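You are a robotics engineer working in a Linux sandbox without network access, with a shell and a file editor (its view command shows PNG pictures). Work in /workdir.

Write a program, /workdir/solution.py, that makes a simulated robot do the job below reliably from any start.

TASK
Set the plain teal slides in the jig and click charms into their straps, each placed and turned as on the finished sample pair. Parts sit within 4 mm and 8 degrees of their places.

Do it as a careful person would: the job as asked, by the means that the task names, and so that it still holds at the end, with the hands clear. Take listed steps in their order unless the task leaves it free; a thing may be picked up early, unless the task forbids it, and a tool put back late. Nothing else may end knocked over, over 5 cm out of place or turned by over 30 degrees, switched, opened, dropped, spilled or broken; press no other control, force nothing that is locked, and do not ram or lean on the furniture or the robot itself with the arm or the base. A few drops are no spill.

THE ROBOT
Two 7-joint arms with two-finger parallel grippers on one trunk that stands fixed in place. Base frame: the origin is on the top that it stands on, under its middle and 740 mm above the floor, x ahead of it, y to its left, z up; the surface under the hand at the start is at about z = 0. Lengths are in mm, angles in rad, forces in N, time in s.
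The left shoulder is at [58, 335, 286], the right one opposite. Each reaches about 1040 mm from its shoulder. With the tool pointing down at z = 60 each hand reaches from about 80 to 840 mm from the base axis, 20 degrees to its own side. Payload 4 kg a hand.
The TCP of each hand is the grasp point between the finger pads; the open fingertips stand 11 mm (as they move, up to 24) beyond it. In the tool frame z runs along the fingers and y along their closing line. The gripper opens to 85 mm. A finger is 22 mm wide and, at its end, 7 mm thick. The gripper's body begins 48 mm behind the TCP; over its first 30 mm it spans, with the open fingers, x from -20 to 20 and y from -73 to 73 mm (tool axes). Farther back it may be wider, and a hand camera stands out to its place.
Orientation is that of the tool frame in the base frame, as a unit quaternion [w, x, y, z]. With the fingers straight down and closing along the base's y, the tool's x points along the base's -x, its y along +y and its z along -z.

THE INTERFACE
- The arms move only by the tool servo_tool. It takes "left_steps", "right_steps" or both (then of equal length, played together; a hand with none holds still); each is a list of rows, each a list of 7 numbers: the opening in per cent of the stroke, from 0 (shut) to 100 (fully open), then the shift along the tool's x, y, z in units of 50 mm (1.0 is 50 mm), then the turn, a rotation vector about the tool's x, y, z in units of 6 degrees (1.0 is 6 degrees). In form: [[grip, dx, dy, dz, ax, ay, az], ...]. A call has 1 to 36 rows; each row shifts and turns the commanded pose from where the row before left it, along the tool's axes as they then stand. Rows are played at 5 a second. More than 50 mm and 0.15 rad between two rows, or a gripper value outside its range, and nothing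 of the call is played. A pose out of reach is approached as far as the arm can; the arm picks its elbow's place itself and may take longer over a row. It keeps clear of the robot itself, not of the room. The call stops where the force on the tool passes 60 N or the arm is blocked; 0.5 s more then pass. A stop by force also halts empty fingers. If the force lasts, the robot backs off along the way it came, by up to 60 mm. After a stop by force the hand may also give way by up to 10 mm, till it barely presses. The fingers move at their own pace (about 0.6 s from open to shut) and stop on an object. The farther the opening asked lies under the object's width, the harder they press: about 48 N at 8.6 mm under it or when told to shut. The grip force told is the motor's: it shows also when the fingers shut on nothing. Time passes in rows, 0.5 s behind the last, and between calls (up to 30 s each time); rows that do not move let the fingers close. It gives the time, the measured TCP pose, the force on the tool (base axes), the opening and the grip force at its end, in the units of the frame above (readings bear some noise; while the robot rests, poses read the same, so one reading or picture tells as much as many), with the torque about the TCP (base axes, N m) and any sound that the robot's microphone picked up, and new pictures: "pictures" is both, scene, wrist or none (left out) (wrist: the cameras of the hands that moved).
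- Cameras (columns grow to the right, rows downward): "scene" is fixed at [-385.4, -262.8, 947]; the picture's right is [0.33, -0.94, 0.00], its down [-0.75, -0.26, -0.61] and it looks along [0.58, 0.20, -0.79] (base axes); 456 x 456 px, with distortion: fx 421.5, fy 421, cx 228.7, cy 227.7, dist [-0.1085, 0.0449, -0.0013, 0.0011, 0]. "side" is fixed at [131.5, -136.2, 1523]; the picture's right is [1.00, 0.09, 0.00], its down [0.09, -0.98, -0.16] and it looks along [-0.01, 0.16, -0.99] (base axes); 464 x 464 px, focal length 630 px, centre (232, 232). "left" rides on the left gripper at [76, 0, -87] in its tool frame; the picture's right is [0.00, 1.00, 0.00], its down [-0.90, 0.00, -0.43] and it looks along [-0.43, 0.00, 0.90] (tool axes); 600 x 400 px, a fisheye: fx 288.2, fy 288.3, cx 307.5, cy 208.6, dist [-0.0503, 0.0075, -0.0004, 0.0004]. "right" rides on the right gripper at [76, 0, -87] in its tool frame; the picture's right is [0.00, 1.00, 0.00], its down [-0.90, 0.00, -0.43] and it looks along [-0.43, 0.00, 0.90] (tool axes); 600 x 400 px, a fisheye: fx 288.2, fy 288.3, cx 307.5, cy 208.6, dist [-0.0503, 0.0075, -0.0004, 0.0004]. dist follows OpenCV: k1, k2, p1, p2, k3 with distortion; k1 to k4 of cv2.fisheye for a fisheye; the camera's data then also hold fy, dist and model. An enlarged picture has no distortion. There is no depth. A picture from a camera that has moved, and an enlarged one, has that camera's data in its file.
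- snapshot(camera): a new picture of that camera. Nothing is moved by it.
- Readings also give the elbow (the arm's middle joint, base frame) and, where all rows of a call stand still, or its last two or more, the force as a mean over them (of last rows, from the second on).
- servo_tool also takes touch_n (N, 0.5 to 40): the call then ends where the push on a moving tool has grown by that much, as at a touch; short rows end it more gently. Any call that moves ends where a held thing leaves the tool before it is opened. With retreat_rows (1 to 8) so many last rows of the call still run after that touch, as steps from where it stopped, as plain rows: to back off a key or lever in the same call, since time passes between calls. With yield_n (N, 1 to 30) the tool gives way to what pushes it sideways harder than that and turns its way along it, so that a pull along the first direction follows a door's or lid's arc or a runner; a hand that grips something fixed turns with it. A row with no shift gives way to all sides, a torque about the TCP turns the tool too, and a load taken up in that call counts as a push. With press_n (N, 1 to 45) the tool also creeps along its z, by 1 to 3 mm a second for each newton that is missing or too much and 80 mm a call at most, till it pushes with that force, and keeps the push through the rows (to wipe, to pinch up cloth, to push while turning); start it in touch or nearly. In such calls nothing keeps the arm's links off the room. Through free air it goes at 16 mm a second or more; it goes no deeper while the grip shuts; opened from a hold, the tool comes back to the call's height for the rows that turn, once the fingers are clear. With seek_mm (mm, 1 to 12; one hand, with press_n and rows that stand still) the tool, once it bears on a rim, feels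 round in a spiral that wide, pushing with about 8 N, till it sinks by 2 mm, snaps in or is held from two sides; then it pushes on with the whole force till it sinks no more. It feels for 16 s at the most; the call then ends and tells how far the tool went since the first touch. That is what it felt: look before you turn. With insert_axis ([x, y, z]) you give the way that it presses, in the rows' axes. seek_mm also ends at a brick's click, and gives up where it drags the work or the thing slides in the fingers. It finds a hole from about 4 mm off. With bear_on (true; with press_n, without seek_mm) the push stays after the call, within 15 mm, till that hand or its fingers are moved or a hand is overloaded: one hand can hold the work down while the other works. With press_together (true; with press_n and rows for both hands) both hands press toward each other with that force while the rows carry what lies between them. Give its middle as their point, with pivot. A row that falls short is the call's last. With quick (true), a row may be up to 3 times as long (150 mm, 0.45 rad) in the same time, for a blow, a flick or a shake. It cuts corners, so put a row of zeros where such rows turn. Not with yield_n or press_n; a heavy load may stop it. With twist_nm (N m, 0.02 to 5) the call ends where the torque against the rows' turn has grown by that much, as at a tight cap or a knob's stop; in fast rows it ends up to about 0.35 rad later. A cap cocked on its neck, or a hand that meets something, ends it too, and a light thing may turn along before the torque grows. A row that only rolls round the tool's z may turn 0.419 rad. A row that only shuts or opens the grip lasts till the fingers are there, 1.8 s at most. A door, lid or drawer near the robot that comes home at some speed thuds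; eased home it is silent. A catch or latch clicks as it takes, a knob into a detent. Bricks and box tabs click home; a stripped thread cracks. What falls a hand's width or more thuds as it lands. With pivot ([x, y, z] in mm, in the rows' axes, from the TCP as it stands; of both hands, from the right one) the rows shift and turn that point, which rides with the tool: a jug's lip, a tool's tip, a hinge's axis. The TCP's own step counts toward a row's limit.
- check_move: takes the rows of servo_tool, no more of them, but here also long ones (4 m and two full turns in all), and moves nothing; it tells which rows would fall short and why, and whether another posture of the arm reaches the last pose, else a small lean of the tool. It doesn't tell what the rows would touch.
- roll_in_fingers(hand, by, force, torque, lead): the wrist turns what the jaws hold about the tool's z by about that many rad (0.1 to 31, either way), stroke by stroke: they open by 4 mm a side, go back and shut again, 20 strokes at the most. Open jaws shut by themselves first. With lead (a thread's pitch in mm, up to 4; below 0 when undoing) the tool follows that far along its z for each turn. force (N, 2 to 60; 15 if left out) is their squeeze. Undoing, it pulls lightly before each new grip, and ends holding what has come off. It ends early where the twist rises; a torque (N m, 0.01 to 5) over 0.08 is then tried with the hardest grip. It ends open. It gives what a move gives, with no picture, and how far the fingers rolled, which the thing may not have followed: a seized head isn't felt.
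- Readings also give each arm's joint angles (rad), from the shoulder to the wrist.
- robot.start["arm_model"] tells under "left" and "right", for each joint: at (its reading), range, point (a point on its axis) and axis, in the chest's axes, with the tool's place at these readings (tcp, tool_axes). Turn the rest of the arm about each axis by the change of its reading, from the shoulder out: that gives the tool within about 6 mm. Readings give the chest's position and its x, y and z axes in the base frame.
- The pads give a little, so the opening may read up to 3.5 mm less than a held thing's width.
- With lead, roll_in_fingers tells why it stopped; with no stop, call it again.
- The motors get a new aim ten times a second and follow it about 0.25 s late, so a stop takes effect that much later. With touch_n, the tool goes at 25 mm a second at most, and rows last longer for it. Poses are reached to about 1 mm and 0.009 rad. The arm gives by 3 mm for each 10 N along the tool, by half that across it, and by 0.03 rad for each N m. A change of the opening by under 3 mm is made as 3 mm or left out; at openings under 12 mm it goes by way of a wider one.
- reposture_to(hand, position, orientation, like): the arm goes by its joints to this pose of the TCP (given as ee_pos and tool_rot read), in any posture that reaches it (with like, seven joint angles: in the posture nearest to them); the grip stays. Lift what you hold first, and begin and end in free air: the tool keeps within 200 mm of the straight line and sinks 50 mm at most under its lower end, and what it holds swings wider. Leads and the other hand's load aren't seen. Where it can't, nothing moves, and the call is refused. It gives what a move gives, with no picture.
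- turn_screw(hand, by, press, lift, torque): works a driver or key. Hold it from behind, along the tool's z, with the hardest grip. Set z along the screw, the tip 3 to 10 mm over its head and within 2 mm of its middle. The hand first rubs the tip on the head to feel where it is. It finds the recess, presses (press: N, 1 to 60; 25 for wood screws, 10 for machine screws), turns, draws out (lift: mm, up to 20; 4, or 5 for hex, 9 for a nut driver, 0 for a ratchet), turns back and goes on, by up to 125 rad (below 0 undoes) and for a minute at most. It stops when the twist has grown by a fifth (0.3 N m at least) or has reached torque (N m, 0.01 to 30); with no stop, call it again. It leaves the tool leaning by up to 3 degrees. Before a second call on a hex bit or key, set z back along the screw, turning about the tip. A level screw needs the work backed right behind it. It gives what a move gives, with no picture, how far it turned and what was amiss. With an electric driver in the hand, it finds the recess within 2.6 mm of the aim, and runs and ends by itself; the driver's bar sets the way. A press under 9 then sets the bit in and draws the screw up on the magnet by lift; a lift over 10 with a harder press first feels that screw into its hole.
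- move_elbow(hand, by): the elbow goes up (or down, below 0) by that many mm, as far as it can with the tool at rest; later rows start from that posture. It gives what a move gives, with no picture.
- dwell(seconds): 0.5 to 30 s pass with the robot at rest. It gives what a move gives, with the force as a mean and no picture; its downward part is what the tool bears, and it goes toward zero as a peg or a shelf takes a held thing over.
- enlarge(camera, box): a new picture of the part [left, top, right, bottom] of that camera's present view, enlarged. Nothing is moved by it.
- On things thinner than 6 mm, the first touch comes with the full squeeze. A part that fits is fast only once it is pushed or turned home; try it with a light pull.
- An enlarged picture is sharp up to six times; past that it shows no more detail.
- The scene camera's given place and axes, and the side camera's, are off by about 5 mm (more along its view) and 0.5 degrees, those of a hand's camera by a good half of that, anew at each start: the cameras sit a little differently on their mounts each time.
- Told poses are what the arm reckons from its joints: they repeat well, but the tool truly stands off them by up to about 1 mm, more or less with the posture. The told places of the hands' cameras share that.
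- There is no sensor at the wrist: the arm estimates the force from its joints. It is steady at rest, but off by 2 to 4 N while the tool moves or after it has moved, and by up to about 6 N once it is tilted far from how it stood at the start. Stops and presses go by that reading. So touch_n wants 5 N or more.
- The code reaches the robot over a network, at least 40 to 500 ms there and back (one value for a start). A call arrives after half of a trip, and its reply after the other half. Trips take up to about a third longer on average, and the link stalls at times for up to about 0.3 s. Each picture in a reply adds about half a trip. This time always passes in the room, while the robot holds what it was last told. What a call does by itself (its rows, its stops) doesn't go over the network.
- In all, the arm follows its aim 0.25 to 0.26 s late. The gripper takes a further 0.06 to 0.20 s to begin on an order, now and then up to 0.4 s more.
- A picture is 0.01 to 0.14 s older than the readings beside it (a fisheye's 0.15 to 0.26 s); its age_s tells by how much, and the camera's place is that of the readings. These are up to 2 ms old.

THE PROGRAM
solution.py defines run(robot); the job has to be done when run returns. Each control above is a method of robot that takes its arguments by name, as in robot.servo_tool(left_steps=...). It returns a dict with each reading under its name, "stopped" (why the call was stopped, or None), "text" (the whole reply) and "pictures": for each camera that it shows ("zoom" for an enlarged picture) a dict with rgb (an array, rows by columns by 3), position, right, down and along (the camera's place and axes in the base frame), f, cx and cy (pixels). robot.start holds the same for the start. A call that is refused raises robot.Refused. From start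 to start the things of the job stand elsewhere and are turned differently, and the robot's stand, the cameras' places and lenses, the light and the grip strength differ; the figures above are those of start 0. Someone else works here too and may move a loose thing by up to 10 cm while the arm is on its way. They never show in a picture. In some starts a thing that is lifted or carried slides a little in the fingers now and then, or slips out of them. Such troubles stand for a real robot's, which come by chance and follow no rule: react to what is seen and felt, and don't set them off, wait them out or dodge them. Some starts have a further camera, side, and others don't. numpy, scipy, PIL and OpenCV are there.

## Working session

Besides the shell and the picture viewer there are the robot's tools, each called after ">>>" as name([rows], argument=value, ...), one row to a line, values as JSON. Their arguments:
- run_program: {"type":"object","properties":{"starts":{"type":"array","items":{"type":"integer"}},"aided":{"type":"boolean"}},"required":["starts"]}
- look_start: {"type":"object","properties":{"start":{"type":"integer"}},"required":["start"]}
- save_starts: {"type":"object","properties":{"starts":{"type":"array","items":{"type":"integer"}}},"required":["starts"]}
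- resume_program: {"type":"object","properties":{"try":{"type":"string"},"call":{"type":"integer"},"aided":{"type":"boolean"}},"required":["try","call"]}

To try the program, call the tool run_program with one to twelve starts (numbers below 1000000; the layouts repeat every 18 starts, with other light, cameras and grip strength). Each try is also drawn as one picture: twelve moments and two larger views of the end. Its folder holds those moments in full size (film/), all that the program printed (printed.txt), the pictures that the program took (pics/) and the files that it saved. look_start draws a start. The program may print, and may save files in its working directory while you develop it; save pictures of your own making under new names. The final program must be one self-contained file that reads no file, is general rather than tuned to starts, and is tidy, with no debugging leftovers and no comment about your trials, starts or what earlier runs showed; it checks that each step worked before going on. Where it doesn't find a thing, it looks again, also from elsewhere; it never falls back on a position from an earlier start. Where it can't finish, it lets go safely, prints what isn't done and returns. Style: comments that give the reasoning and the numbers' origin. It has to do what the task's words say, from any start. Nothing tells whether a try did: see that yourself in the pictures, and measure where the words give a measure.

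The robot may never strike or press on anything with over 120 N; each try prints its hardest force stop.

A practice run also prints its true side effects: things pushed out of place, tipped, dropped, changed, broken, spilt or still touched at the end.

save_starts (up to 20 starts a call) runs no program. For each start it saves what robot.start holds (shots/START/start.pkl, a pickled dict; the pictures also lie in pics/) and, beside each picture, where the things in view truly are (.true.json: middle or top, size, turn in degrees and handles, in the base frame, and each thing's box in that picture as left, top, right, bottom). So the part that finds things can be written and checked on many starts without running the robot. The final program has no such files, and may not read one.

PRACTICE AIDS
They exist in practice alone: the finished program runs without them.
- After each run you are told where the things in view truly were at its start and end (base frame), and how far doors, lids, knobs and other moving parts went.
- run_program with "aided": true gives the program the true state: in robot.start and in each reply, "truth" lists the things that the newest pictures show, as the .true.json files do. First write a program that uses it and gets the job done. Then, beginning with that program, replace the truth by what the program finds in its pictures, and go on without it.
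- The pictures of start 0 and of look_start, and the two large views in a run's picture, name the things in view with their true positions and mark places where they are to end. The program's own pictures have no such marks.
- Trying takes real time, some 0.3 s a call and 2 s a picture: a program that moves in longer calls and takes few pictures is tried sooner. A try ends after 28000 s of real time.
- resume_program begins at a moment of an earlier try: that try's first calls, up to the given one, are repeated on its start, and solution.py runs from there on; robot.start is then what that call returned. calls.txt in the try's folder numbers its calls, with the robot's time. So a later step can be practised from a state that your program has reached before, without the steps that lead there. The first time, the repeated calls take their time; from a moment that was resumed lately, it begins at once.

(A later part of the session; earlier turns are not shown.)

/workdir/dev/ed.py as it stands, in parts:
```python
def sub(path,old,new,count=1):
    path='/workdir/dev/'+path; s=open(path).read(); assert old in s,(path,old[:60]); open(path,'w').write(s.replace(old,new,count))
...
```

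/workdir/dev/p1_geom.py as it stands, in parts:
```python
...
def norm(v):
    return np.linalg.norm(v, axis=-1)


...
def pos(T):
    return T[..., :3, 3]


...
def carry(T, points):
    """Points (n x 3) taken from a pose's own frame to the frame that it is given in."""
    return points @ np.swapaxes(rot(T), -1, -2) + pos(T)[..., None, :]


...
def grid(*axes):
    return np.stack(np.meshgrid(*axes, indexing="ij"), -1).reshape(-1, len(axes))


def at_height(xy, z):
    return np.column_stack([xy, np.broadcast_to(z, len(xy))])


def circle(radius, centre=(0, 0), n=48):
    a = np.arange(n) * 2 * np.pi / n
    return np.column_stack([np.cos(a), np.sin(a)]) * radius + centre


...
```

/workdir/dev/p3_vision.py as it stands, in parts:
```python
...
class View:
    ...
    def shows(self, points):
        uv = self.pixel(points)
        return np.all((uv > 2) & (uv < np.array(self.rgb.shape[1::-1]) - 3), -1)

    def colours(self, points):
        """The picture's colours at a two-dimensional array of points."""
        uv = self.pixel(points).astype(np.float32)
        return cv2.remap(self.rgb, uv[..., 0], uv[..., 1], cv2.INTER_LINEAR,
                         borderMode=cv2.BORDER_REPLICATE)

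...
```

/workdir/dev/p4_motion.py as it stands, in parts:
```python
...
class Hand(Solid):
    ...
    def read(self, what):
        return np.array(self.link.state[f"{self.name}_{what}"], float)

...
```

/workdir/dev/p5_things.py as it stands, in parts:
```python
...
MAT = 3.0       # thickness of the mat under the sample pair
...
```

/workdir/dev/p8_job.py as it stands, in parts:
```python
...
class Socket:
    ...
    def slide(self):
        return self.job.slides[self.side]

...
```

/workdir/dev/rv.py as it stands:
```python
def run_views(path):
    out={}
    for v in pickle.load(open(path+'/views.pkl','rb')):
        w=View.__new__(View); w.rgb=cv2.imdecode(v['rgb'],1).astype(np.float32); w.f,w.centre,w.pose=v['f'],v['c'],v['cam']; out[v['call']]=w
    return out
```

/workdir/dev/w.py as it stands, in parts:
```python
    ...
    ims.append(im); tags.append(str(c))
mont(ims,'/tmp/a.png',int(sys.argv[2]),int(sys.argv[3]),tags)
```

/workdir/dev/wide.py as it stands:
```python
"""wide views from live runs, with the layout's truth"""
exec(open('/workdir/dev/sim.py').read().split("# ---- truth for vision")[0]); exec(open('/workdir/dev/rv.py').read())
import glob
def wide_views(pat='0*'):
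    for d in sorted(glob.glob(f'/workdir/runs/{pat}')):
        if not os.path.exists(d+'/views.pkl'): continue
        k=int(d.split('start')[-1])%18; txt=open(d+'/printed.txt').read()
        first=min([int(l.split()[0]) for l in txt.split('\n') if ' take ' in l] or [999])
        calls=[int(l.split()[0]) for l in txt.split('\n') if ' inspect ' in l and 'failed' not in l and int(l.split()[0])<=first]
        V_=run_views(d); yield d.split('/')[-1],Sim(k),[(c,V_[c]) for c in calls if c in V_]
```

```bash
cd /workdir; cat dev/p8_job.py dev/d_dev.py
```

```text
# ---------------------------------------------------------------------------------------------
# The job
# ---------------------------------------------------------------------------------------------

class Socket:
    """A hole in a plain slide, with the charm that the sample has there."""

    def __init__(self, job, side, shape, place):
        self.job, self.side, self.shape, self.clicked = job, side, shape, None
        self.places = place @ flat_pose(0, 0, 0, np.arange(shape.symmetry) * 2 * np.pi / shape.symmetry)
        self.name = f"the {shape.name} charm on the {Slide.FEET[side].lower()} slide"

    @property
    def slide(self):
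        return self.job.slides[self.side]

    @property
    def goals(self):
        return self.slide.pose @ self.places

    def offset(self, charm):
        """How far a charm is from its place here, in mm and in degrees."""
        off = inv(self.goals) @ charm.pose
        return norm(pos(off[0])), deg(norm(rotvec(rot(off))).min())


class Job:
    ATTEMPTS = 6
    PROUD = 1.2     # a peg drops into the strap until the head is this far above it

    def __init__(self, robot):
        self.link, self.room = Link(robot), Room()
        self.hands = [Hand(self.link, self.room, name) for name in ("left", "right")]
        self.survey, self.planner = Survey(self.room, self.hands), Planner(self.room, self.hands)
        self.jig = self.rack = None
        self.slides, self.samples, self.seated = {}, {}, set()      # by side
        self.charms, self.sockets = [], []
        self.subject = None     # the thing that is being handled
        self.last_seen = None   # where a thing was that has to be looked for again

    # ---- knowing where things are

    def look_round(self):
        survey = self.survey
        for hand in self.hands:
            hand.park()
        for hand in self.hands:
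            hand.calibrate()
        ahead = np.array([330.0, 0, 0])
        survey.scan(ahead, 400, 480)
        self.jig = survey.find("jig", survey.jig_at, ahead)
        middle = pos(self.jig.pose)
        while len(self.slides) + len(self.samples) < 4:
            self.find_slide(middle)
        with suppress(Trouble):     # the job can be done without these two
            self.rack = survey.find("rack", survey.rack_at, middle)
        with suppress(Trouble):
            survey.find("sign", survey.sign_at, pos(self.samples[-1].pose))
        for side, sample in self.samples.items():
            self.sockets += [Socket(self, side, *item) for item in survey.read_sample(sample)]
            self.room.add(Solid(sample.pose, (-120, -64, 0), (120, 64, MAT)))
        # Wide shapes go in first, while the fingers have room on the strap.
        self.sockets.sort(key=lambda socket: list(SHAPES).index(socket.shape.name))
        for shape in SHAPES.values():
            with suppress(Trouble):
                self.find_charms(shape, middle)
        if self.rack:
            for hole in carry(self.rack.pose, Rack.HOLES[self.rack.taken]):
                if self.room.distance(hole[None] + MIDDLE, (self.rack,)) > 0:
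                    self.room.add(Rod(hole, hole + (HEAD + 1) * EZ, 15))    # a charm for other work

    def find_slide(self, near):
        slide = self.survey.find("slide", self.survey.slide_at, near)
        (self.samples if slide.finished else self.slides)[slide.side] = slide
        note("slide", slide.side, slide.finished, pos(slide.pose), deg(yaw_of(slide.pose)))

    def find_charms(self, shape, near):
        """Finds as many of a shape as the sample asks for."""
        while sum(c.shape is shape for c in self.charms) < sum(s.shape is shape for s in self.sockets):
            self.charms.append(self.survey.find(shape.name, lambda point, _: self.survey.charm_at(shape, point), near))

    def forget(self, thing):
        """A thing that slipped, toppled or was moved has to be found anew."""
        self.last_seen, self.subject = pos(thing.pose) * (1, 1, 0), None
        self.room.solids.remove(thing)
        if thing in self.charms:
            self.charms.remove(thing)
        else:
            del self.slides[thing.side]

    def look_again(self):
        """Looks round where the lost thing was, farther than the 100 mm that it may have been moved."""
        near = pos(self.jig.pose) if self.last_seen is None else self.last_seen
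        self.survey.start_afresh()
        with suppress(Trouble):
            self.survey.scan(near, 170, 380)
        return near

    def refit(self, hand, thing, centre, radius, doubt, reaches=(3, 2, 1.2, 0.7, 0.6)):
        """Corrects a thing's pose by a picture from where the hand is; False if it isn't there."""
        view = hand.look(centre, radius)

        def edges(_, pose):
            e = thing.edges(view, pose)
            points = carry(pose, e[:, :3])
            sight = points[:, None] + unit(view.eye - points)[:, None] * np.arange(1.5, 80, 2.5)[:, None]
            return e[view.shows(points) & (self.room.distance(sight, (thing,), 5.0).min(1) > 0.4)]

        if len(edges(view, thing.pose)) < 20:     # hidden: what was known has to do
            note("refit", thing, "hidden")
            return True
        pose, share = fit_pose(edges, [view], thing.pose, reaches, doubt)
        # One picture tells distance poorly, to about 1.5 mm: trust only what goes beyond that.
        ray = unit(centre - view.eye)
        pose = moved(pose, -ray * np.clip(0.7 * ray @ (pos(pose) - pos(thing.pose)), -1.5, 1.5))
        note("refit", thing, pos(pose) - pos(thing.pose), deg(rotvec(rot(pose) @ rot(thing.pose).T)), round(share, 2), len(edges(view, pose)))
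        keep(view, edges(view, pose), pose)
        if share < 0.35:
            return False
        thing.pose = pose
        if hand.load is thing:
            hand.grasp = inv(hand.pose) @ pose
        return True

    def confirm(self, hand, thing):
        """Makes sure that a charm or a slide is where it is thought to be, and how exactly."""
        if thing in self.charms:
            there = self.refit(hand, thing, carry(thing.pose, MIDDLE[None])[0], 24, (2, 0.3))
        else:
            there = self.refit(hand, thing, carry(thing.pose, HOLES).mean(0), 50, (4, 0.05), (6, 4, 2.5, 1.5, 1))
        if not there:
            raise Trouble(f"the {thing.name} is not where it was")

    # ---- handling

    def take(self, hold, thing, squeeze=0.0):
        hand, self.subject = hold.hand, thing
        note("take", thing, hand.name, round(hold.score, 2), "lean", deg(np.arccos(-0.99999 * (thing.pose @ hold.pose)[2, 2])).round(), "width", round(hold.width, 1))
        self.survey.make_way(hand)
        hand.set_opening(hold.width + SPARE)
        hand.travel(thing.pose @ hold.pose @ shift(0, 0, -STANDOFF))
        self.confirm(hand, thing)
        goal = thing.pose @ hold.pose
        hand.go_straight(goal @ shift(0, 0, -16))
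        if (short := hand.feel_to(goal)) > 2.5:
            raise Trouble(f"the fingers met something {short:.1f} mm short of the {thing.name}")
        hand.set_opening(squeeze)
        note("shut", short, hand.gap)
        if not hold.width - hold.give < hand.gap < hold.width + 3.5:
            raise Trouble(f"the fingers shut to {hand.gap:.1f} mm on the {thing.name}")
        hand.load, hand.grasp, hand.width = thing, inv(hand.pose) @ thing.pose, hold.width

    def pick_up(self, hold, thing, squeeze=0.0):
        self.take(hold, thing, squeeze)
        hold.hand.go_straight(moved(hold.hand.pose, 28 * EZ), step=10)

    def release(self, hand):
        hand.let_go(hand.width + SPARE)
        hand.go_straight(hand.pose @ shift(0, 0, -STANDOFF), step=12)

    def seat(self, side):
        """Sets a slide in its pocket.  It is taken by the strap's two edges, which leaves the
        fingers clear of the rim and of the other slide."""
        while side not in self.slides:
            self.find_slide(self.look_again())
        slide, pocket = self.slides[side], self.jig.pocket(side)
        grips = pose_of(turn(EX, rad([0, 15, -15, 30, -30]))[:, None] @ turn(EZ, rad([90, -90])) @ DOWN,
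                        (np.mean(STRAP_ENDS), 0, STRAP_TOP - 2)).reshape(-1, 4, 4)
        holds = self.planner.feasible([Hold(0, None, grip, STROKE - SPARE, 30, (slide.pose, pocket))
                                       for grip in grips], slide)
        if not holds:
            raise Trouble(f"no hand reaches both the {slide.name} and its pocket")
        hand = holds[0].hand
        self.pick_up(holds[0], slide, squeeze=54)     # the foam gives: this presses with about 6 N
        hand.travel(moved(pocket, 28 * EZ) @ inv(hand.grasp))
        slide.squash = hand.gap / np.ptp(STRAP_ENDS)
        self.confirm(hand, slide)
        slide.squash = 1.0
        goal = pocket @ inv(hand.grasp)
        hand.go_straight(moved(goal, 9 * EZ), step=10)
        note("seat short", hand.feel_to(moved(goal, -3 * EZ)))
        self.release(hand)
        self.confirm(hand, slide)
        views = self.survey.look_at_strap(slide)
        slide.pose, share = fit_pose(lambda *_: slide.strap, views, slide.pose, (4, 2.5, 1.5, 1, 0.6), (5, 0.05))
        strap = carry(slide.pose, HOLES).mean(0)
        note("seated", strap - carry(pocket, HOLES).mean(0), deg(rotvec(rot(inv(pocket) @ slide.pose))), round(share, 2))
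        slide.pose = flat_pose(*strap, yaw_of(slide.pose)) @ shift(*-HOLES.mean(0))
        self.subject = None
        # The pocket has 1.7 mm of play all round; on its rim the slide would stand 5 mm too high.
        if share < 0.5 or norm(carry(slide.pose, slide.skin) - carry(pocket, slide.skin)).max() > 3.3:
            raise Trouble(f"the {slide.name} is not down in its pocket")
        self.seated.add(side)
        self.survey.bases.append(slide)

    def insert(self, hand, base, goal):
        """Stands the held charm in a hole of a strap or of the rack."""
        charm, place = hand.load, inv(base.pose) @ goal
        hand.travel(moved(goal, 32 * EZ) @ inv(hand.grasp))
        self.confirm(hand, charm)
        if not self.refit(hand, base, pos(goal), 52, (1.5, 0.005)):
            raise Trouble("the hole is not where it was")
        tool = base.pose @ place @ inv(hand.grasp)
        hand.go_straight(moved(tool, 12 * EZ), step=10)
        short = hand.feel_to(tool)
        note("insert short", short, hand.read("force"))
        if short > PEG - 3:
            raise Trouble(f"the {charm.name} missed its hole")
        self.release(hand)
        charm.pose = moved(base.pose @ place, EZ * self.PROUD * (base is not self.rack))
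        self.confirm(hand, charm)
        self.subject = None

    def rack_places(self):
        """Upright poses in the rack's roomiest holes."""
        if not self.rack:
            return []
        holes = carry(self.rack.pose, Rack.HOLES)
        room = self.room.distance(holes + 30 * EZ, (self.rack, *self.hands), 90.0)
        free = self.room.distance(holes + MIDDLE, (self.rack, *self.hands)) > 20
        best = [i for i in np.argsort(-room) if free[i]][:3]
        return list(pose_of(turn(EZ, np.arange(8) * np.pi / 4)[:, None], holes[best]).reshape(-1, 4, 4))

    def set_down(self, hand):
        """Lays what a hand holds on a free part of the table, in the reach of both arms."""
        thing = hand.load
        skin = carry(thing.pose, thing.skin) - pos(thing.pose)
        spots = grid(np.arange(140, 600, 30), np.arange(-600, 601, 30), [0.0])
        room = self.room.distance(spots, (thing, *self.hands), 200.0) - norm(skin[:, :2]).max()
        cost = norm(spots - pos(thing.pose)) / 400 + norm(spots - (330, 0, 0)) / 300 - np.minimum(room, 75) / 20
        for i in np.argsort(np.where(room > 20, cost, np.inf))[:12]:
            poses = pose_of(turn(EZ, np.arange(8) * np.pi / 4) @ rot(thing.pose), spots[i] - skin[:, 2].min() * EZ)
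            tools = moved(poses @ inv(hand.grasp), 20 * EZ)
            q, slack = hand.postures(tools)
            good = (slack > 0.1) & (hand.clearance(tools) > 12)
            if good.any():
                with suppress(Trouble):
                    hand.travel(tools[good][np.argmin(np.abs(q[good] - hand.q).sum(1))])
                    break
        hand.feel_to(moved(hand.pose, -EZ * (carry(thing.pose, thing.skin)[:, 2].min() + 1)))
        self.release(hand)
        self.forget(thing)

    def hand_over(self, charm, give, take, meeting):
        self.pick_up(give, charm)
        give.hand.travel(meeting @ inv(give.hand.grasp))
        self.take(take, charm)
        self.release(give.hand)
        give.hand.park()

    def bring(self, socket, charms):
        """Takes one of these charms to the socket, or else a step nearer to it."""
        planner, shape = self.planner, socket.shape
        targets = [(socket.slide, socket.goals), (self.rack, self.rack_places())]

        def best(options):
            return max(options, key=lambda option: option[0].score, default=None)

        for base, goals in targets:
            loose = [c for c in charms if base is not self.rack or not self.in_rack(c)]
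            if option := best((hold, c) for c in loose for hold in planner.holds(c, head_grips(shape, 45), [c.pose], goals)[:1]):
                hold, charm = option
                note("plan: direct to", base)
                self.pick_up(hold, charm)
                return self.insert(hold.hand, base, hold.places[1])
        for (base, goals), charm in product(targets, charms):
            if plan := planner.handover(charm, goals):
                note("plan: handover to", base)
                self.hand_over(charm, *plan)
                return self.insert(plan[1].hand, base, plan[1].places[0])
        if option := best((hold, c) for c in charms for hold in planner.holds(c, pinches(c), [c.pose])[:1]):
            note("plan: relocate")
            self.pick_up(*option)
            return self.set_down(option[0].hand)
        raise Trouble(f"the fingers find no room round the {shape.name} charm")

    def in_rack(self, charm):
        return charm.pose[2, 2] > 0.95 and norm(carry(self.rack.pose, Rack.HOLES) - pos(charm.pose)).min() < 4

    def press(self, charm):
        """Pushes a charm home with shut fingertips, by steps, until it snaps."""
        level = pose_of(p=carry(charm.pose, (HEAD + EMBLEM) * EZ[None])[0])
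        tools = pose_of(turn(EZ, np.arange(12) * np.pi / 6) @ DOWN, fingertip(0) * EZ)
        holds = self.planner.feasible([Hold(0, None, tool, 0, 0, [moved(level, 3 * EZ)]) for tool in tools], charm)
        if not holds:
            raise Trouble(f"no hand can press the {charm.name}")
        hold = max(holds, key=lambda hold: hold.score - min(1, hold.hand.error(level @ hold.pose) / 200))
        hand, touch, snaps, self.subject = hold.hand, level @ hold.pose, self.link.snaps, charm
        self.survey.make_way(hand)
        hand.set_opening(0)
        hand.travel(moved(touch, 12 * EZ))
        hand.feel_to(moved(touch, -3 * EZ))
        for force in (20, 28, 36, 45):      # push fits take 5 to 45 N
            if self.link.snaps == snaps:
                hand.play(hand.aim[None], rest=5, press_n=force)
                note("press", force, (pos(hand.pose) - pos(touch)).round(1), hand.read("force"), self.link.snaps - snaps)
        # The aim has crept on below the tool, so part of the way back only takes up the slack.
        hand.play(straight(hand.aim, moved(hand.aim, 50 * EZ), 10), rest=1)
        if self.link.snaps == snaps:
            raise Trouble(f"the {charm.name} did not click")
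        charm.pose, self.subject = moved(charm.pose, -self.PROUD * EZ), None

    def fill(self, socket):
        for _ in range(6):
            free = [c for c in self.charms if c.shape is socket.shape and not any(c is s.clicked for s in self.sockets)]
            if self.last_seen is not None or not free:
                near, self.last_seen = self.look_again(), None
                with suppress(Missing) if free else nullcontext():
                    self.find_charms(socket.shape, near)
                continue
            near = [c for c in free if socket.offset(c)[0] < 20]
            if near:
                distance, angle = socket.offset(near[0])
                note("offset", round(distance, 1), round(angle, 1))
                if distance < 3.5 and angle < 5:
                    self.press(near[0])
                    socket.clicked = near[0]
                    return
            self.bring(socket, near or free)
        raise Trouble(f"{socket.name} won't sit right")

    def recover(self):
        """After a mishap: nothing stays in the hands, and nothing is taken for known."""
        for hand in self.hands:
            with suppress(Trouble):
                if hand.load and hand.gap > 2:
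                    self.set_down(hand)
            with suppress(Trouble):
                if not hand.parked and hand.clearance(hand.pose[None])[0] < 15:
                    hand.let_go(hand.gap + SPARE)
                    hand.go_straight(hand.pose @ shift(0, 0, -45))
            hand.load = None
        if self.subject:
            self.forget(self.subject)

    def persist(self, step, *arguments):
        for attempt in range(self.ATTEMPTS):
            self.planner.whim = 0.6 * attempt
            try:
                return step(*arguments)
            except Trouble as trouble:
                print(f"Setback: {trouble}.")
                self.recover()
                if isinstance(trouble, Missing):
                    return

    def check(self, side):
        """Looks at a finished slide; returns what is wrong with it."""
        slide, faults = self.slides[side], []
        views = self.survey.look_at_strap(slide)
        for socket in self.sockets:
            if socket.side == side and socket.clicked:
                charm = socket.clicked
                charm.pose, share = fit_pose(charm.edges, views, charm.pose, (2.5, 1.5, 1, 0.6))
                distance, angle = socket.offset(charm)
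                note("check", charm, round(distance, 1), round(angle, 1), round(share, 2))
                if share < 0.4 or distance > 4 or angle > 8:
                    faults.append(f"{socket.name} is not as on the sample")
        return faults

    def work(self):
        """Does what can be done, and returns what is left."""
        self.look_round()
        # The nearer slide goes first, so that the other one need not be carried over it.
        for side in sorted(self.slides, key=lambda side: norm(pos(self.slides[side].pose) - pos(self.jig.pose))):
            self.persist(self.seat, side)
        self.last_seen = None
        for socket in self.sockets:
            if socket.side in self.seated:
                note("=====", socket.name)
                self.persist(self.fill, socket)
        return ([f"the {foot.lower()} slide is not in the jig" for side, foot in Slide.FEET.items() if side not in self.seated]
                + [f"{socket.name} is not clicked in" for socket in self.sockets if not socket.clicked]
                + [fault for side in self.seated for fault in self.check(side)])


def run(robot):
    job = Job(robot)
    try:
        left = job.work()
    except Trouble as trouble:
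        left = [f"the job was broken off, as {trouble}"]
    job.recover()
    for hand in job.hands:
        with suppress(Trouble):
            hand.park()
    print("Not done: " + "; ".join(left) + "." if left else "Both slides are finished.")


# ---- dev only
import pickle, time, traceback, os
np.set_printoptions(precision=1, suppress=True, linewidth=200)
LIMIT = 1000
DEV = dict(link=None, n=0, calls=0, t0=time.time(), views=[])
def note(*a):
    print('%4d %5.0f' % (DEV['calls'], DEV['link'].state['clock'] if DEV['link'] else 0), *[getattr(x, 'name', type(x).__name__) if isinstance(x, Solid) else x for x in [round(float(y), 2) if isinstance(y, float) else y for y in a]], flush=True)
def keep(view, e, pose):
    DEV['views'].append(dict(call=DEV['calls'], rgb=cv2.imencode('.jpg', np.clip(view.rgb, 0, 255).astype(np.uint8), [1, 93])[1], f=view.f, c=view.centre, cam=view.pose, e=e, pose=pose))
_call = Link.call
def call(self, control, **k):
    DEV['link'] = self; DEV['calls'] += 1
    if self.state['clock'] > LIMIT: raise RuntimeError('dev time limit')
    r = _call(self, control, **k)
    h = [l for l in r['text'].split('\n') if 'heard' in l]
    if r.get('stopped') and 'as was asked' not in str(r['stopped']) or h: note('  >', control, r.get('stopped'), h)
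    return r
Link.call = call
_look = Hand.look
def look(self, point, radius):
    v = _look(self, point, radius); keep(v, None, point); return v
Hand.look = look
_inspect = Hand.inspect
def inspect(self, point, radius, distance, others=()):
    try: v = _inspect(self, point, radius, distance, others)
    except Trouble as t: note('inspect failed', self.name, point, round(radius), t); raise
    if radius > 60: note('inspect', self.name, point, round(radius))
    return v
Hand.inspect = inspect
_search_flat = search_flat
def search_flat(edges, view, centre, z):
    f = _search_flat(edges, view, centre, z); note('flat', pos(f[0][0]), deg(yaw_of(f[0][0])).round(1), [round(float(s), 2) for _, s in f]); return f
_run = run
def run(robot):
    try: _run(robot)
    except Exception: traceback.print_exc(); print(traceback.format_exc())
    finally:
        note('real', round(time.time() - DEV['t0']), 'cpu', round(time.process_time()))
        pickle.dump(DEV['views'], open('views.pkl', 'wb'))
```

```bash
cd /workdir; cat dev/sim.py; cat dev/sims.sh; cat dev/ed.py; cat /tmp/d4.py; ls /tmp/sim; tail -n 3 /tmp/sim/a_*.txt
```

```text
"""python dev/sim.py layout [seed] [slip]: the job's planning against a kinematic stand-in, with the truth for vision."""
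import sys,pickle,time,os,traceback
os.environ['OMP_NUM_THREADS']=os.environ['OPENBLAS_NUM_THREADS']='1'
for p in 'p1_geom p2_parts p3_vision p4_motion p5_things p6_survey p7_plan p8_job'.split():
    exec(compile(open(f'/workdir/dev/{p}.py').read(),f'/workdir/dev/{p}.py','exec'))
from scipy.spatial import ConvexHull
np.set_printoptions(precision=2,suppress=True,linewidth=200)
TRUTH=pickle.load(open('/workdir/data/truth.pkl','rb'))
QUIET=False
def note(*a):
    if not QUIET: print('%4d %5.0f'%(SIM.calls,SIM.clock),*[getattr(x,'name',type(x).__name__) if isinstance(x,Solid) else x for x in [round(float(y),2) if isinstance(y,float) else y for y in a]],flush=True)
def keep(*a): pass
@lru_cache(None)
def rests(name):
    sh=SHAPES[name]; P=np.vstack([sh.skin]+[at_height(sh.rim,z) for z in(0,HEAD)]); h=ConvexHull(P); com=np.r_[sh.rim.mean(0),3.9]; out=[]
    for eq,tri in zip(h.equations,h.simplices):
        n=eq[:3]; foot=com-n*(n@com+eq[3]); A=np.vstack([P[tri].T,np.ones(3)]); w=np.linalg.lstsq(A,np.r_[foot,1],rcond=None)[0]
        if w.min()>-0.02 and not any(n@m>0.995 for m,_ in out): out.append((n,-eq[3]))
    return out
def rest_pose(name,xy,rng,tilt=None,yaw=None,mid=None):
    R_=rests(name); sh=SHAPES[name]; opts=[]
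    for n,d in R_:
        R=turn(np.cross(n,-EZ)+1e-9*EX,np.arccos(np.clip(-n[2],-1,1)))
        c=rng.random()*(60 if tilt is None else 1)+(d*4 if tilt is None else abs(deg(np.arccos(np.clip(R[2,2],-1,1)))-tilt)+3*abs(d+R[2,2]*0.85-mid))
        opts.append((c,R,d))
    _,R,d=min(opts,key=lambda o:o[0])
    a=rng.uniform(0,6.28) if yaw is None or np.hypot(R[0,0],R[1,0])<0.3 else rad(yaw)-np.arctan2(R[1,0],R[0,0])
    return pose_of(turn(EZ,a)@R,(*xy,d))
class Sim:
    class Refused(Exception): pass
    def __init__(s,k,seed=0,slip=0):
        s.start=pickle.load(open(f'/workdir/shots/{k}/start.pkl','rb')); s.rng=np.random.default_rng(seed); s.slip=slip; st=s.start
        chest=pose_of(Rotation.from_matrix(np.transpose(st["chest axes"])).as_matrix(),st["chest position"])
        s.arm={h:Arm(st['arm_model'][h],chest) for h in('left','right')}
        for h in s.arm: s.arm[h].low,s.arm[h].high=np.transpose(st['arm_model'][h]['range'])
        pass; s.q={h:np.array(st[f'{h}_joint angles']) for h in s.arm}
        s.aim={h:s.tool(h) for h in s.arm}; s.gap={h:85. for h in s.arm}; s.width={h:0 for h in s.arm}; s.clock=0; s.calls=0; s.t={}
        T=TRUTH[k]; by=lambda w:[t for t in T if w in t['name']]
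        J=(np.array(by('charm rack')[0]['centre'])-(5,-205,7)) if by('charm rack') else np.array(by('finished left')[0]['centre'])-(265,53,38) if by('finished left') else np.array(by('sample sign')[0]['centre'])-(274,-220,46)
        s.J=J; P=pose_of(p=J); s.things={'jig':[Jig(P)],'rack':[Rack(P@shift(5,-205,0))],'sign':[Sign(P@flat_pose(274,-220,0,np.pi/2))],'slide':[]}
        s.things['rack'][0].taken=norm(Rack.HOLES[:,None,:2]-[(50,25),(100,-25)]).min(1)<1
        for side,w in((1,'left'),(-1,'right')):
            t=by(f'plain teal {w}')[0]; a=Slide(flat_pose(*t['centre'][:2],0,rad(t['yaw']+90)),side); a.finished=False
            b=Slide(P@shift(265,53*side,0),side); b.finished=True; s.things['slide']+=[a,b]
        for n in SHAPES:
            s.things[n]=[]
            for t in by(n):
                for i in range(200):
                    p=rest_pose(n,t['centre'][:2],s.rng,t['tilt'] if i<100 else None,t['yaw'] if seed==0 and i==0 else None,t['centre'][2])
                    if t['tilt']<8 and t['centre'][2]>12: p=moved(p,EZ*(14-p[2,3]))
                    if t['tilt']<8 or min(b.distance_to(carry(p,SHAPES[n].skin)).min() for b in(s.things['jig'][0],s.things['rack'][0]))>-1.5: break
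                s.things[n].append(Charm(SHAPES[n],p))
        s.start.update(s.reply())
    def tool(s,h): return s.arm[h].forward(s.q[h][None])[0][0]
    def reply(s,text='',stopped=None):
        s.calls+=1; r=dict(text=text,stopped=stopped,clock=s.clock)
        if s.clock>4000: raise RuntimeError('time')
        for h in s.arm:
            T=s.tool(h); r.update({f'{h}_ee_pos':pos(T),f'{h}_tool_rot':np.roll(Rotation.from_matrix(rot(T)).as_quat(),1),f'{h}_joint angles':s.q[h].copy(),f'{h}_finger_gap':s.gap[h],f'{h}_force':np.zeros(3)})
        return r
    def spend(s,what,t): s.clock+=t; s.t[what]=s.t.get(what,0)+t
    def snapshot(s,camera): return dict(pictures=pickle.load(open('/workdir/shots/%d/start.pkl'%K,'rb'))['pictures'],text='')
    def check_move(s,**k): s.spend('check',.3); return s.reply()
    def servo_tool(s,touch_n=None,press_n=None,**k):
        (h,rows),=[(n[:-6],np.array(v)) for n,v in k.items() if n.endswith('_steps')]; a=s.arm[h]; s.spend('servo',.8)
        assert len(rows)<=36 and norm(rows[:,1:4]).max()<=1.0001 and rad(6)*norm(rows[:,4:]).max()<=0.1501,rows
        hand=next(x for x in JOB.hands if x.name==h)
        for r in rows:
            s.aim[h]=s.aim[h]@pose_of(from_rotvec(rad(6)*r[4:]),50*r[1:4]); q=s.q[h]
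            for _ in range(3): q=np.clip(a.settle(q[None],s.aim[h][None],2)[0][0],a.low,a.high)
            s.spend('servo',max(.2,np.abs(q-s.q[h]).max()/1.0)); s.q[h]=q
            if r[0]*.85>s.width[h]+1: s.width[h]=0
            s.gap[h]=max(r[0]*.85,s.width[h])
            if hand.load and s.width[h] and norm(r[1:4])>.3 and s.rng.random()<s.slip:
                hand.load.drop=pos(s.aim[h]).copy(); s.width[h]=0; s.gap[h]=r[0]*.85; s.aim[h]=s.tool(h); note('SLIP')
                return s.reply(stopped='the held thing left the tool')
        if norm(pos(s.tool(h))-pos(s.aim[h]))>3: s.aim[h]=s.tool(h); note('SIM: fell short',h,s.q[h])
        return s.reply('heard: snap' if press_n and press_n>25 else '')
    def move_elbow(s,hand,by):
        a,q,T=s.arm[hand],s.q[hand],s.tool(hand)[None]; z=lambda q:a.joints(q[None])[0,1,2]; z0=z(q)
        for _ in range(300):
            _,ax,pt=a.forward(q[None]); Jm=np.concatenate([np.cross(ax,pos(T)[:,None]-pt)/300,ax],2)[0]; n=np.linalg.svd(Jm.T)[2][-1]*.03
            c=[a.settle((q+sg*n)[None],T,2)[0][0] for sg in(1,-1)]; c=max(c,key=lambda c:z(c)*np.sign(by))
            if (z(c)-z(q))*np.sign(by)<0.01 or abs(z(c)-z0)>abs(by) or np.minimum(c-a.low,a.high-c).min()<0.02: break
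            q=c
        s.spend('elbow',1+np.abs(q-s.q[hand]).max()/.4); s.q[hand]=q; return s.reply()
    def reposture_to(s,hand,position,orientation,like):
        T=pose_of(Rotation.from_quat(np.roll(orientation,-1)).as_matrix(),position); q=s.arm[hand].settle(np.array([like]),T[None],8)[0][0]
        s.spend('reposture',1+np.abs(q-s.q[hand]).max()/.33); s.q[hand]=q; s.aim[hand]=T; return s.reply()
# ---- truth for vision
class Blind:
    def __init__(s,eye): s.eye=eye
Hand.look=lambda self,point,radius:(SIM.spend('look',.4),Blind(pos(self.pose@self.mount)))[1]
Hand.calibrate=lambda self:True
def _find(self,name,confirm,near):
    c=[t for t in SIM.things[name] if t not in self.room.solids]
    if not c: raise Missing(name)
    t=min(c,key=lambda t:norm(pos(t.pose)-near))
    if name in SHAPES: self.look(pos(t.pose),32,225,2)
    else:
        r=max(140,norm(np.array(CUES[name].size))/2+25); self.look(pos(t.pose),r,2.2*r,1+(name=='sign'))
    if name in('jig','rack'): self.bases.append(t)
    return self.room.add(t)
Survey.find=_find
def _read(self,sample):
    self.look_at_strap(sample); names={1:'flower fish heart star',-1:'fish heart star flower'}[sample.side].split()
    for n,h in zip(names,HOLES): self.room.add(Charm(SHAPES[n],sample.pose@flat_pose(*(h+MAT*EZ),-np.pi/2)))
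    return [(SHAPES[n],flat_pose(*h,-np.pi/2)) for n,h in zip(names,HOLES)]
Survey.read_sample=_read
Job.refit=lambda self,hand,*a,**k:(SIM.spend('look',.4),True)[1]
def fit_pose(edges,views,pose,*a,**k): return pose,1.0
_take=Job.take
def take(self,hold,thing,*a,**k):
    so=hold.hand.set_opening
    def set_opening(o):
        if o<hold.width-1: SIM.width[hold.hand.name]=hold.width if thing in self.charms else 55.5
        so(o)
    hold.hand.set_opening=set_opening
    try: return _take(self,hold,thing,*a,**k)
    finally: del hold.hand.set_opening
Job.take=take
_forget=Job.forget
def forget(self,thing):
    held=thing in self.charms; _forget(self,thing); T=thing.pose
    if held and (hasattr(thing,'drop') or T[2,3]<40):
        for i in range(100):
            p=rest_pose(thing.shape.name,T[:2,3]+SIM.rng.normal(size=2)*(3+i/2+10*hasattr(thing,'drop')),SIM.rng); sk=carry(p,thing.skin)
            if self.room.distance(sk,self.hands).min()>0: break
            if hasattr(thing,'drop') and self.room.distance(sk,(*self.hands,self.rack)).min()>0 and self.rack.distance_to(sk).max()<0.1: p=moved(p,14*EZ); break
        thing.pose=p
    elif not held and T[2,3]>12: thing.pose=flat_pose(*T[:2,3],0,yaw_of(T))
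    thing.__dict__.pop('drop',0)
Job.forget=forget
_init=Job.__init__
def init(self,robot):
    global JOB; JOB=self; _init(self,robot)
Job.__init__=init
_leg=Hand.leg
def leg(self,goal):
    r=_leg(self,goal)
    if r is None:
        posture=self.arm.posture(goal[None],self.q[4]/2)[0][0]
        SIM.fails=getattr(SIM,'fails',0)+1
        print('NOWAY',self.name,'q',self.q,'to',posture,pos(self.aim).round(),pos(goal).round(),'clear',self.clearance(np.array([self.aim,goal])),self.arm_clearance(np.array([self.q,posture])))
        for path in islice(self.routes(goal,posture),8):
            qs=self.arm.follow(self.q,path); n=len(self.foresee(path)); why='limit'
            if n<len(qs)-1:
                b=self.arm.links(qs[n+1][None])[0]; d=[((s.distance_to(b[:,:3],200.)-b[:,3]).min().round(),type(s).__name__,pos(s.pose).round()) for s in self.room.solids if s not in(self,*self.stand,self.load)]
                why=min(d,key=lambda x:x[0]),self.arm_clearance(qs[n+1][None])
            print('    ',n,len(path),round(pos(path)[:,2].max()),qs[n],why)
        if SIM.fails>int(os.environ.get('MAXFAIL',12)): raise RuntimeError('too many')
    return r
Hand.leg=leg
_travel=Hand.travel
def travel(self,goal):
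    try: return _travel(self,goal)
    except Trouble as t:
        if "can't reach" in str(t): q,sl=self.arm.posture(goal[None]); print('SIM unreachable',self.name,pos(goal),goal[:3,2],q[0],sl,self.arm_clearance(q),[h.parked for h in JOB.hands])
        raise
Hand.travel=travel
def play(k,seed=0,slip=0):
    global SIM,K; K=k; SIM=Sim(k,seed,slip); t=time.process_time()
    try: run(SIM)
    except Exception: traceback.print_exc(file=sys.stdout)
    print(f'#### layout {k} seed {seed}: clock {SIM.clock:.0f} calls {SIM.calls} cpu {time.process_time()-t:.0f}',{a:round(b) for a,b in SIM.t.items()},flush=True)
if __name__=='__main__':
    play(int(sys.argv[1]),int(sys.argv[2]) if len(sys.argv)>2 else 0,float(sys.argv[3]) if len(sys.argv)>3 else 0)
#!/bin/bash
# dev/sims.sh tag seed slip layouts...
t=$1; s=$2; p=$3; shift 3; mkdir -p /tmp/sim
echo "$@" | tr ' ' '\n' | xargs -P 2 -I{} sh -c "python /workdir/dev/sim.py {} $s $p > /tmp/sim/${t}_{}.txt 2>&1"
for k in "$@"; do grep -h "NOWAY\|Setback\|SIM\|Not done\|Error\|####\|relocate" /tmp/sim/${t}_$k.txt | cut -c1-220 | uniq -c | sed 's/^ *1 //'; done
def sub(path,old,new,count=1):
    path='/workdir/dev/'+path; s=open(path).read(); assert old in s,(path,old[:60]); open(path,'w').write(s.replace(old,new,count))
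def cut(path,a,b,new):
    path='/workdir/dev/'+path; s=open(path).read(); i=s.index(a); j=len(s) if b is None else s.index(b,i); open(path,'w').write(s[:i]+new+s[j:])
exec(open('/workdir/dev/wide.py').read())
exec(open(sys.argv[3]).read()) if len(sys.argv)>3 else 0
names=sys.argv[2].split(',')
for name,sim,views in wide_views(sys.argv[1]):
    K=int(name.split('start')[-1])%18; SIM=sim; job=Job(sim); sv=job.survey; room=job.room
    for h in job.hands: room.solids.remove(h)
    sv.hands=[]
    for n in('jig','rack','slide','sign'):
        for t in sim.things[n]:
            room.add(t)
            if n in('jig','rack'): sv.bases.append(t)
            if n=='slide' and t.finished:
                room.add(Solid(t.pose,(-120,-64,0),(120,64,MAT)))
                for h in HOLES: room.add(Charm(SHAPES['flower'],t.pose@shift(*(h+MAT*EZ))))
    sv.views=[v for c,v in views]
    for n in names:
        cue=CUES[n]; allr=[]
        for c,v in views:
            rows=matches(v,cue); rows=rows[norm(rows[:,:2]-sim.J[:2])<600]; rows,_=sv.unexplained(v,cue,rows); allr+= [np.r_[r,c] for r in rows]
        allr=np.array(sorted(allr,key=lambda r:-r[4])); out=[]
        while len(allr) and len(out)<7:
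            r=allr[0]; allr=allr[norm(allr[:,:2]-r[:2])>22]; true=min(norm(pos(t.pose)[:2]-r[:2]) for t in sim.things[n])<16
            out.append(f"{'**' if true else ''}({r[0]:.0f},{r[1]:.0f}){r[4]:.2f}@{r[5]:.0f}")
        print(name,n,' '.join(out),flush=True)
    matches.cache_clear()
a.out
a_0.txt
a_1.txt
a_2.txt
a_3.txt
a_4.txt
a_5.txt
==> /tmp/sim/a_0.txt <==
 378   683 check fish charm 0.0 0.0 1.0
Both slides are finished.
#### layout 0 seed 0: clock 688 calls 380 cpu 87 {'check': 29, 'servo': 584, 'elbow': 38, 'look': 37}

==> /tmp/sim/a_1.txt <==
 388   727 check fish charm 0.0 0.0 1.0
Both slides are finished.
#### layout 1 seed 0: clock 731 calls 390 cpu 107 {'check': 31, 'servo': 640, 'look': 36, 'elbow': 25}

==> /tmp/sim/a_2.txt <==
 332   614 check fish charm 0.0 0.0 1.0
Both slides are finished.
#### layout 2 seed 0: clock 618 calls 334 cpu 80 {'check': 26, 'servo': 544, 'look': 31, 'elbow': 17}

==> /tmp/sim/a_3.txt <==
 361   683 check fish charm 0.0 0.0 1.0
Both slides are finished.
#### layout 3 seed 0: clock 687 calls 363 cpu 64 {'check': 28, 'servo': 591, 'elbow': 34, 'look': 34}

==> /tmp/sim/a_4.txt <==
 185   339 press 20 [ 0.  0. -3.] [0. 0. 0.] 0
 186   341 press 28 [ 0.  0. -3.] [0. 0. 0.] 1
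 187   343 ===== the flower charm on the right slide

==> /tmp/sim/a_5.txt <==
 172   327 press 20 [ 0. -0. -3.] [0. 0. 0.] 0
 173   329 press 28 [ 0. -0. -3.] [0. 0. 0.] 1
 174   331 ===== the flower charm on the left slide
```

```bash
cd /workdir; cat dev/wide.py; cat > /tmp/e1.py <<'EOF'
exec(open('/workdir/dev/ed.py').read())
sub('d_dev.py','LIMIT = 1000','LIMIT = 1700')
sub('p8_job.py','''        # The pocket has 1.7 mm of play all round; on its rim the slide would stand 5 mm too high.
        if share < 0.5 or norm(carry(slide.pose, slide.skin) - carry(pocket, slide.skin)).max() > 3.3:
''','''        # On the pocket's rim the slide would stand 5 mm too high.
        off = carry(slide.pose, slide.skin) - carry(pocket, slide.skin)
        if share < 0.5 or norm(off[:, :2]).max() > 3.3 or off[0, 2] > 2.5:
''')
sub('p8_job.py','for _ in range(6):\n            free','for _ in range(12):\n            free')
sub('p8_job.py','(-120, -64, 0), (120, 64, MAT)','(-128, -75, 0), (128, 75, MAT)')
EOF
python /tmp/e1.py; time python /tmp/d4.py '018*' flower,heart
```

```text
"""wide views from live runs, with the layout's truth"""
exec(open('/workdir/dev/sim.py').read().split("# ---- truth for vision")[0]); exec(open('/workdir/dev/rv.py').read())
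import glob
def wide_views(pat='0*'):
    for d in sorted(glob.glob(f'/workdir/runs/{pat}')):
        if not os.path.exists(d+'/views.pkl'): continue
        k=int(d.split('start')[-1])%18; txt=open(d+'/printed.txt').read()
        first=min([int(l.split()[0]) for l in txt.split('\n') if ' take ' in l] or [999])
        calls=[int(l.split()[0]) for l in txt.split('\n') if ' inspect ' in l and 'failed' not in l and int(l.split()[0])<=first]
        V_=run_views(d); yield d.split('/')[-1],Sim(k),[(c,V_[c]) for c in calls if c in V_]
018_start0 flower (418,82)0.91@30 **(456,-96)0.76@30 **(350,-90)0.72@13 (472,-76)0.64@16 (404,30)0.59@13 (420,12)0.58@16 (426,-216)0.56@13
018_start0 heart **(294,-284)1.54@33 **(158,-54)1.26@33 (682,-58)0.80@38 (368,-552)0.46@13 (688,136)0.25@27
018_start1 flower **(228,112)0.96@15 (214,-22)0.92@15 **(20,82)0.80@30 (-130,132)0.76@12 (310,-320)0.68@49 (420,212)0.66@15 (204,326)0.65@27
018_start1 heart **(54,196)1.46@30 **(156,314)1.44@30 (676,146)1.38@21 (468,266)0.80@21 (678,258)0.42@21 (370,-350)0.34@12 (566,140)0.31@27
018_start2 flower (194,206)0.87@30 (-190,188)0.84@12 **(430,6)0.84@74 (508,28)0.82@51 (422,218)0.80@30 (-150,322)0.72@12 (452,144)0.72@87
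018_start2 heart **(272,14)1.37@36 **(188,-140)1.21@78 (682,40)1.18@48 (372,-450)0.32@63 (522,254)0.27@81
real	0m45.667s
user	0m28.196s
sys	0m1.711s
```

```bash
cd /workdir; cat > /tmp/d5.py <<'EOF'
exec(open('/workdir/dev/wide.py').read())
tiles=[]
for name,sim,views in wide_views('018*'):
    for t in sim.things['flower']:
        p=pos(t.pose).copy(); p[2]=10
        row=[]
        for c,v in views:
            if v.shows(p[None]+at_height(circle(30),0)).all():
                g=at_height(grid(np.arange(40,-40,-0.5),np.arange(40,-40,-0.5))+p[:2],10).reshape(160,160,3)
                im=np.clip(v.colours(g),0,255).astype(np.uint8).copy()
                cv2.putText(im,f'{name[-1]}@{c} {norm(v.eye-p)/v.f:.2f}',(2,12),0,.4,(255,0,0),1)
                row.append(im)
        row=row[:8]; tiles.append(np.hstack(row+[np.zeros((160,160,3),np.uint8)]*(8-len(row))))
cv2.imwrite('/tmp/a.png',np.vstack(tiles)[...,::-1])
EOF
python /tmp/d5.py; ls data; cat dev/h.py | head -40
```

```text
closeups.pkl
log_006_start13.pkl
log_006_start2.pkl
log_007_start1.pkl
log_007_start10.pkl
log_007_start12.pkl
log_007_start14.pkl
log_007_start15.pkl
log_007_start17.pkl
log_007_start7.pkl
log_007_start9.pkl
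poses.pkl
truth.pkl
exec(open('/workdir/dev/p1_geom.py').read()); exec(open('/workdir/dev/dbg.py').read()); lib('p2_parts','p3_vision','p4_motion')
def logs(pat='*'):
    for f in sorted(glob.glob(f'/workdir/data/log_{pat}.pkl')): yield f.split('log_')[-1][:-4],pickle.load(open(f,'rb'))
def V(v): return View(v['pic'],v['pose'])
def groups(d,word='charm'):
    g={}
    for v in d['views']:
        if word in v['tag']: g.setdefault((v['tag'].split()[0],tuple(v['p']),v['hand']),[]).append(v)
    return g
def flat(view,T,xr,yr,res):
    X=grid(np.arange(yr[1],yr[0],-res),np.arange(xr[0],xr[1],res))[:,::-1].reshape(-1,len(np.arange(xr[0],xr[1],res)),2)
    P=np.dstack([X,np.zeros(X.shape[:2])])@rot(T).T+pos(T)
    return view.colours(P),view.shows(P)
def gridded(im,xr,yr,res,step=10):
    im=np.ascontiguousarray(np.clip(im,0,255).astype(np.uint8)[:,:,::-1])
    for a in range(-500,500,step):
        x=int(round((a-xr[0])/res)); y=int(round((yr[1]-a)/res))
        if 0<=x<im.shape[1]: im[::4,x]=(255,0,255); cv2.putText(im,str(a),(x+2,12),0,.35,(0,0,255))
        if 0<=y<im.shape[0]: im[y,::4]=(255,0,255); cv2.putText(im,str(a),(2,y-2),0,.35,(0,0,255))
    return im
```

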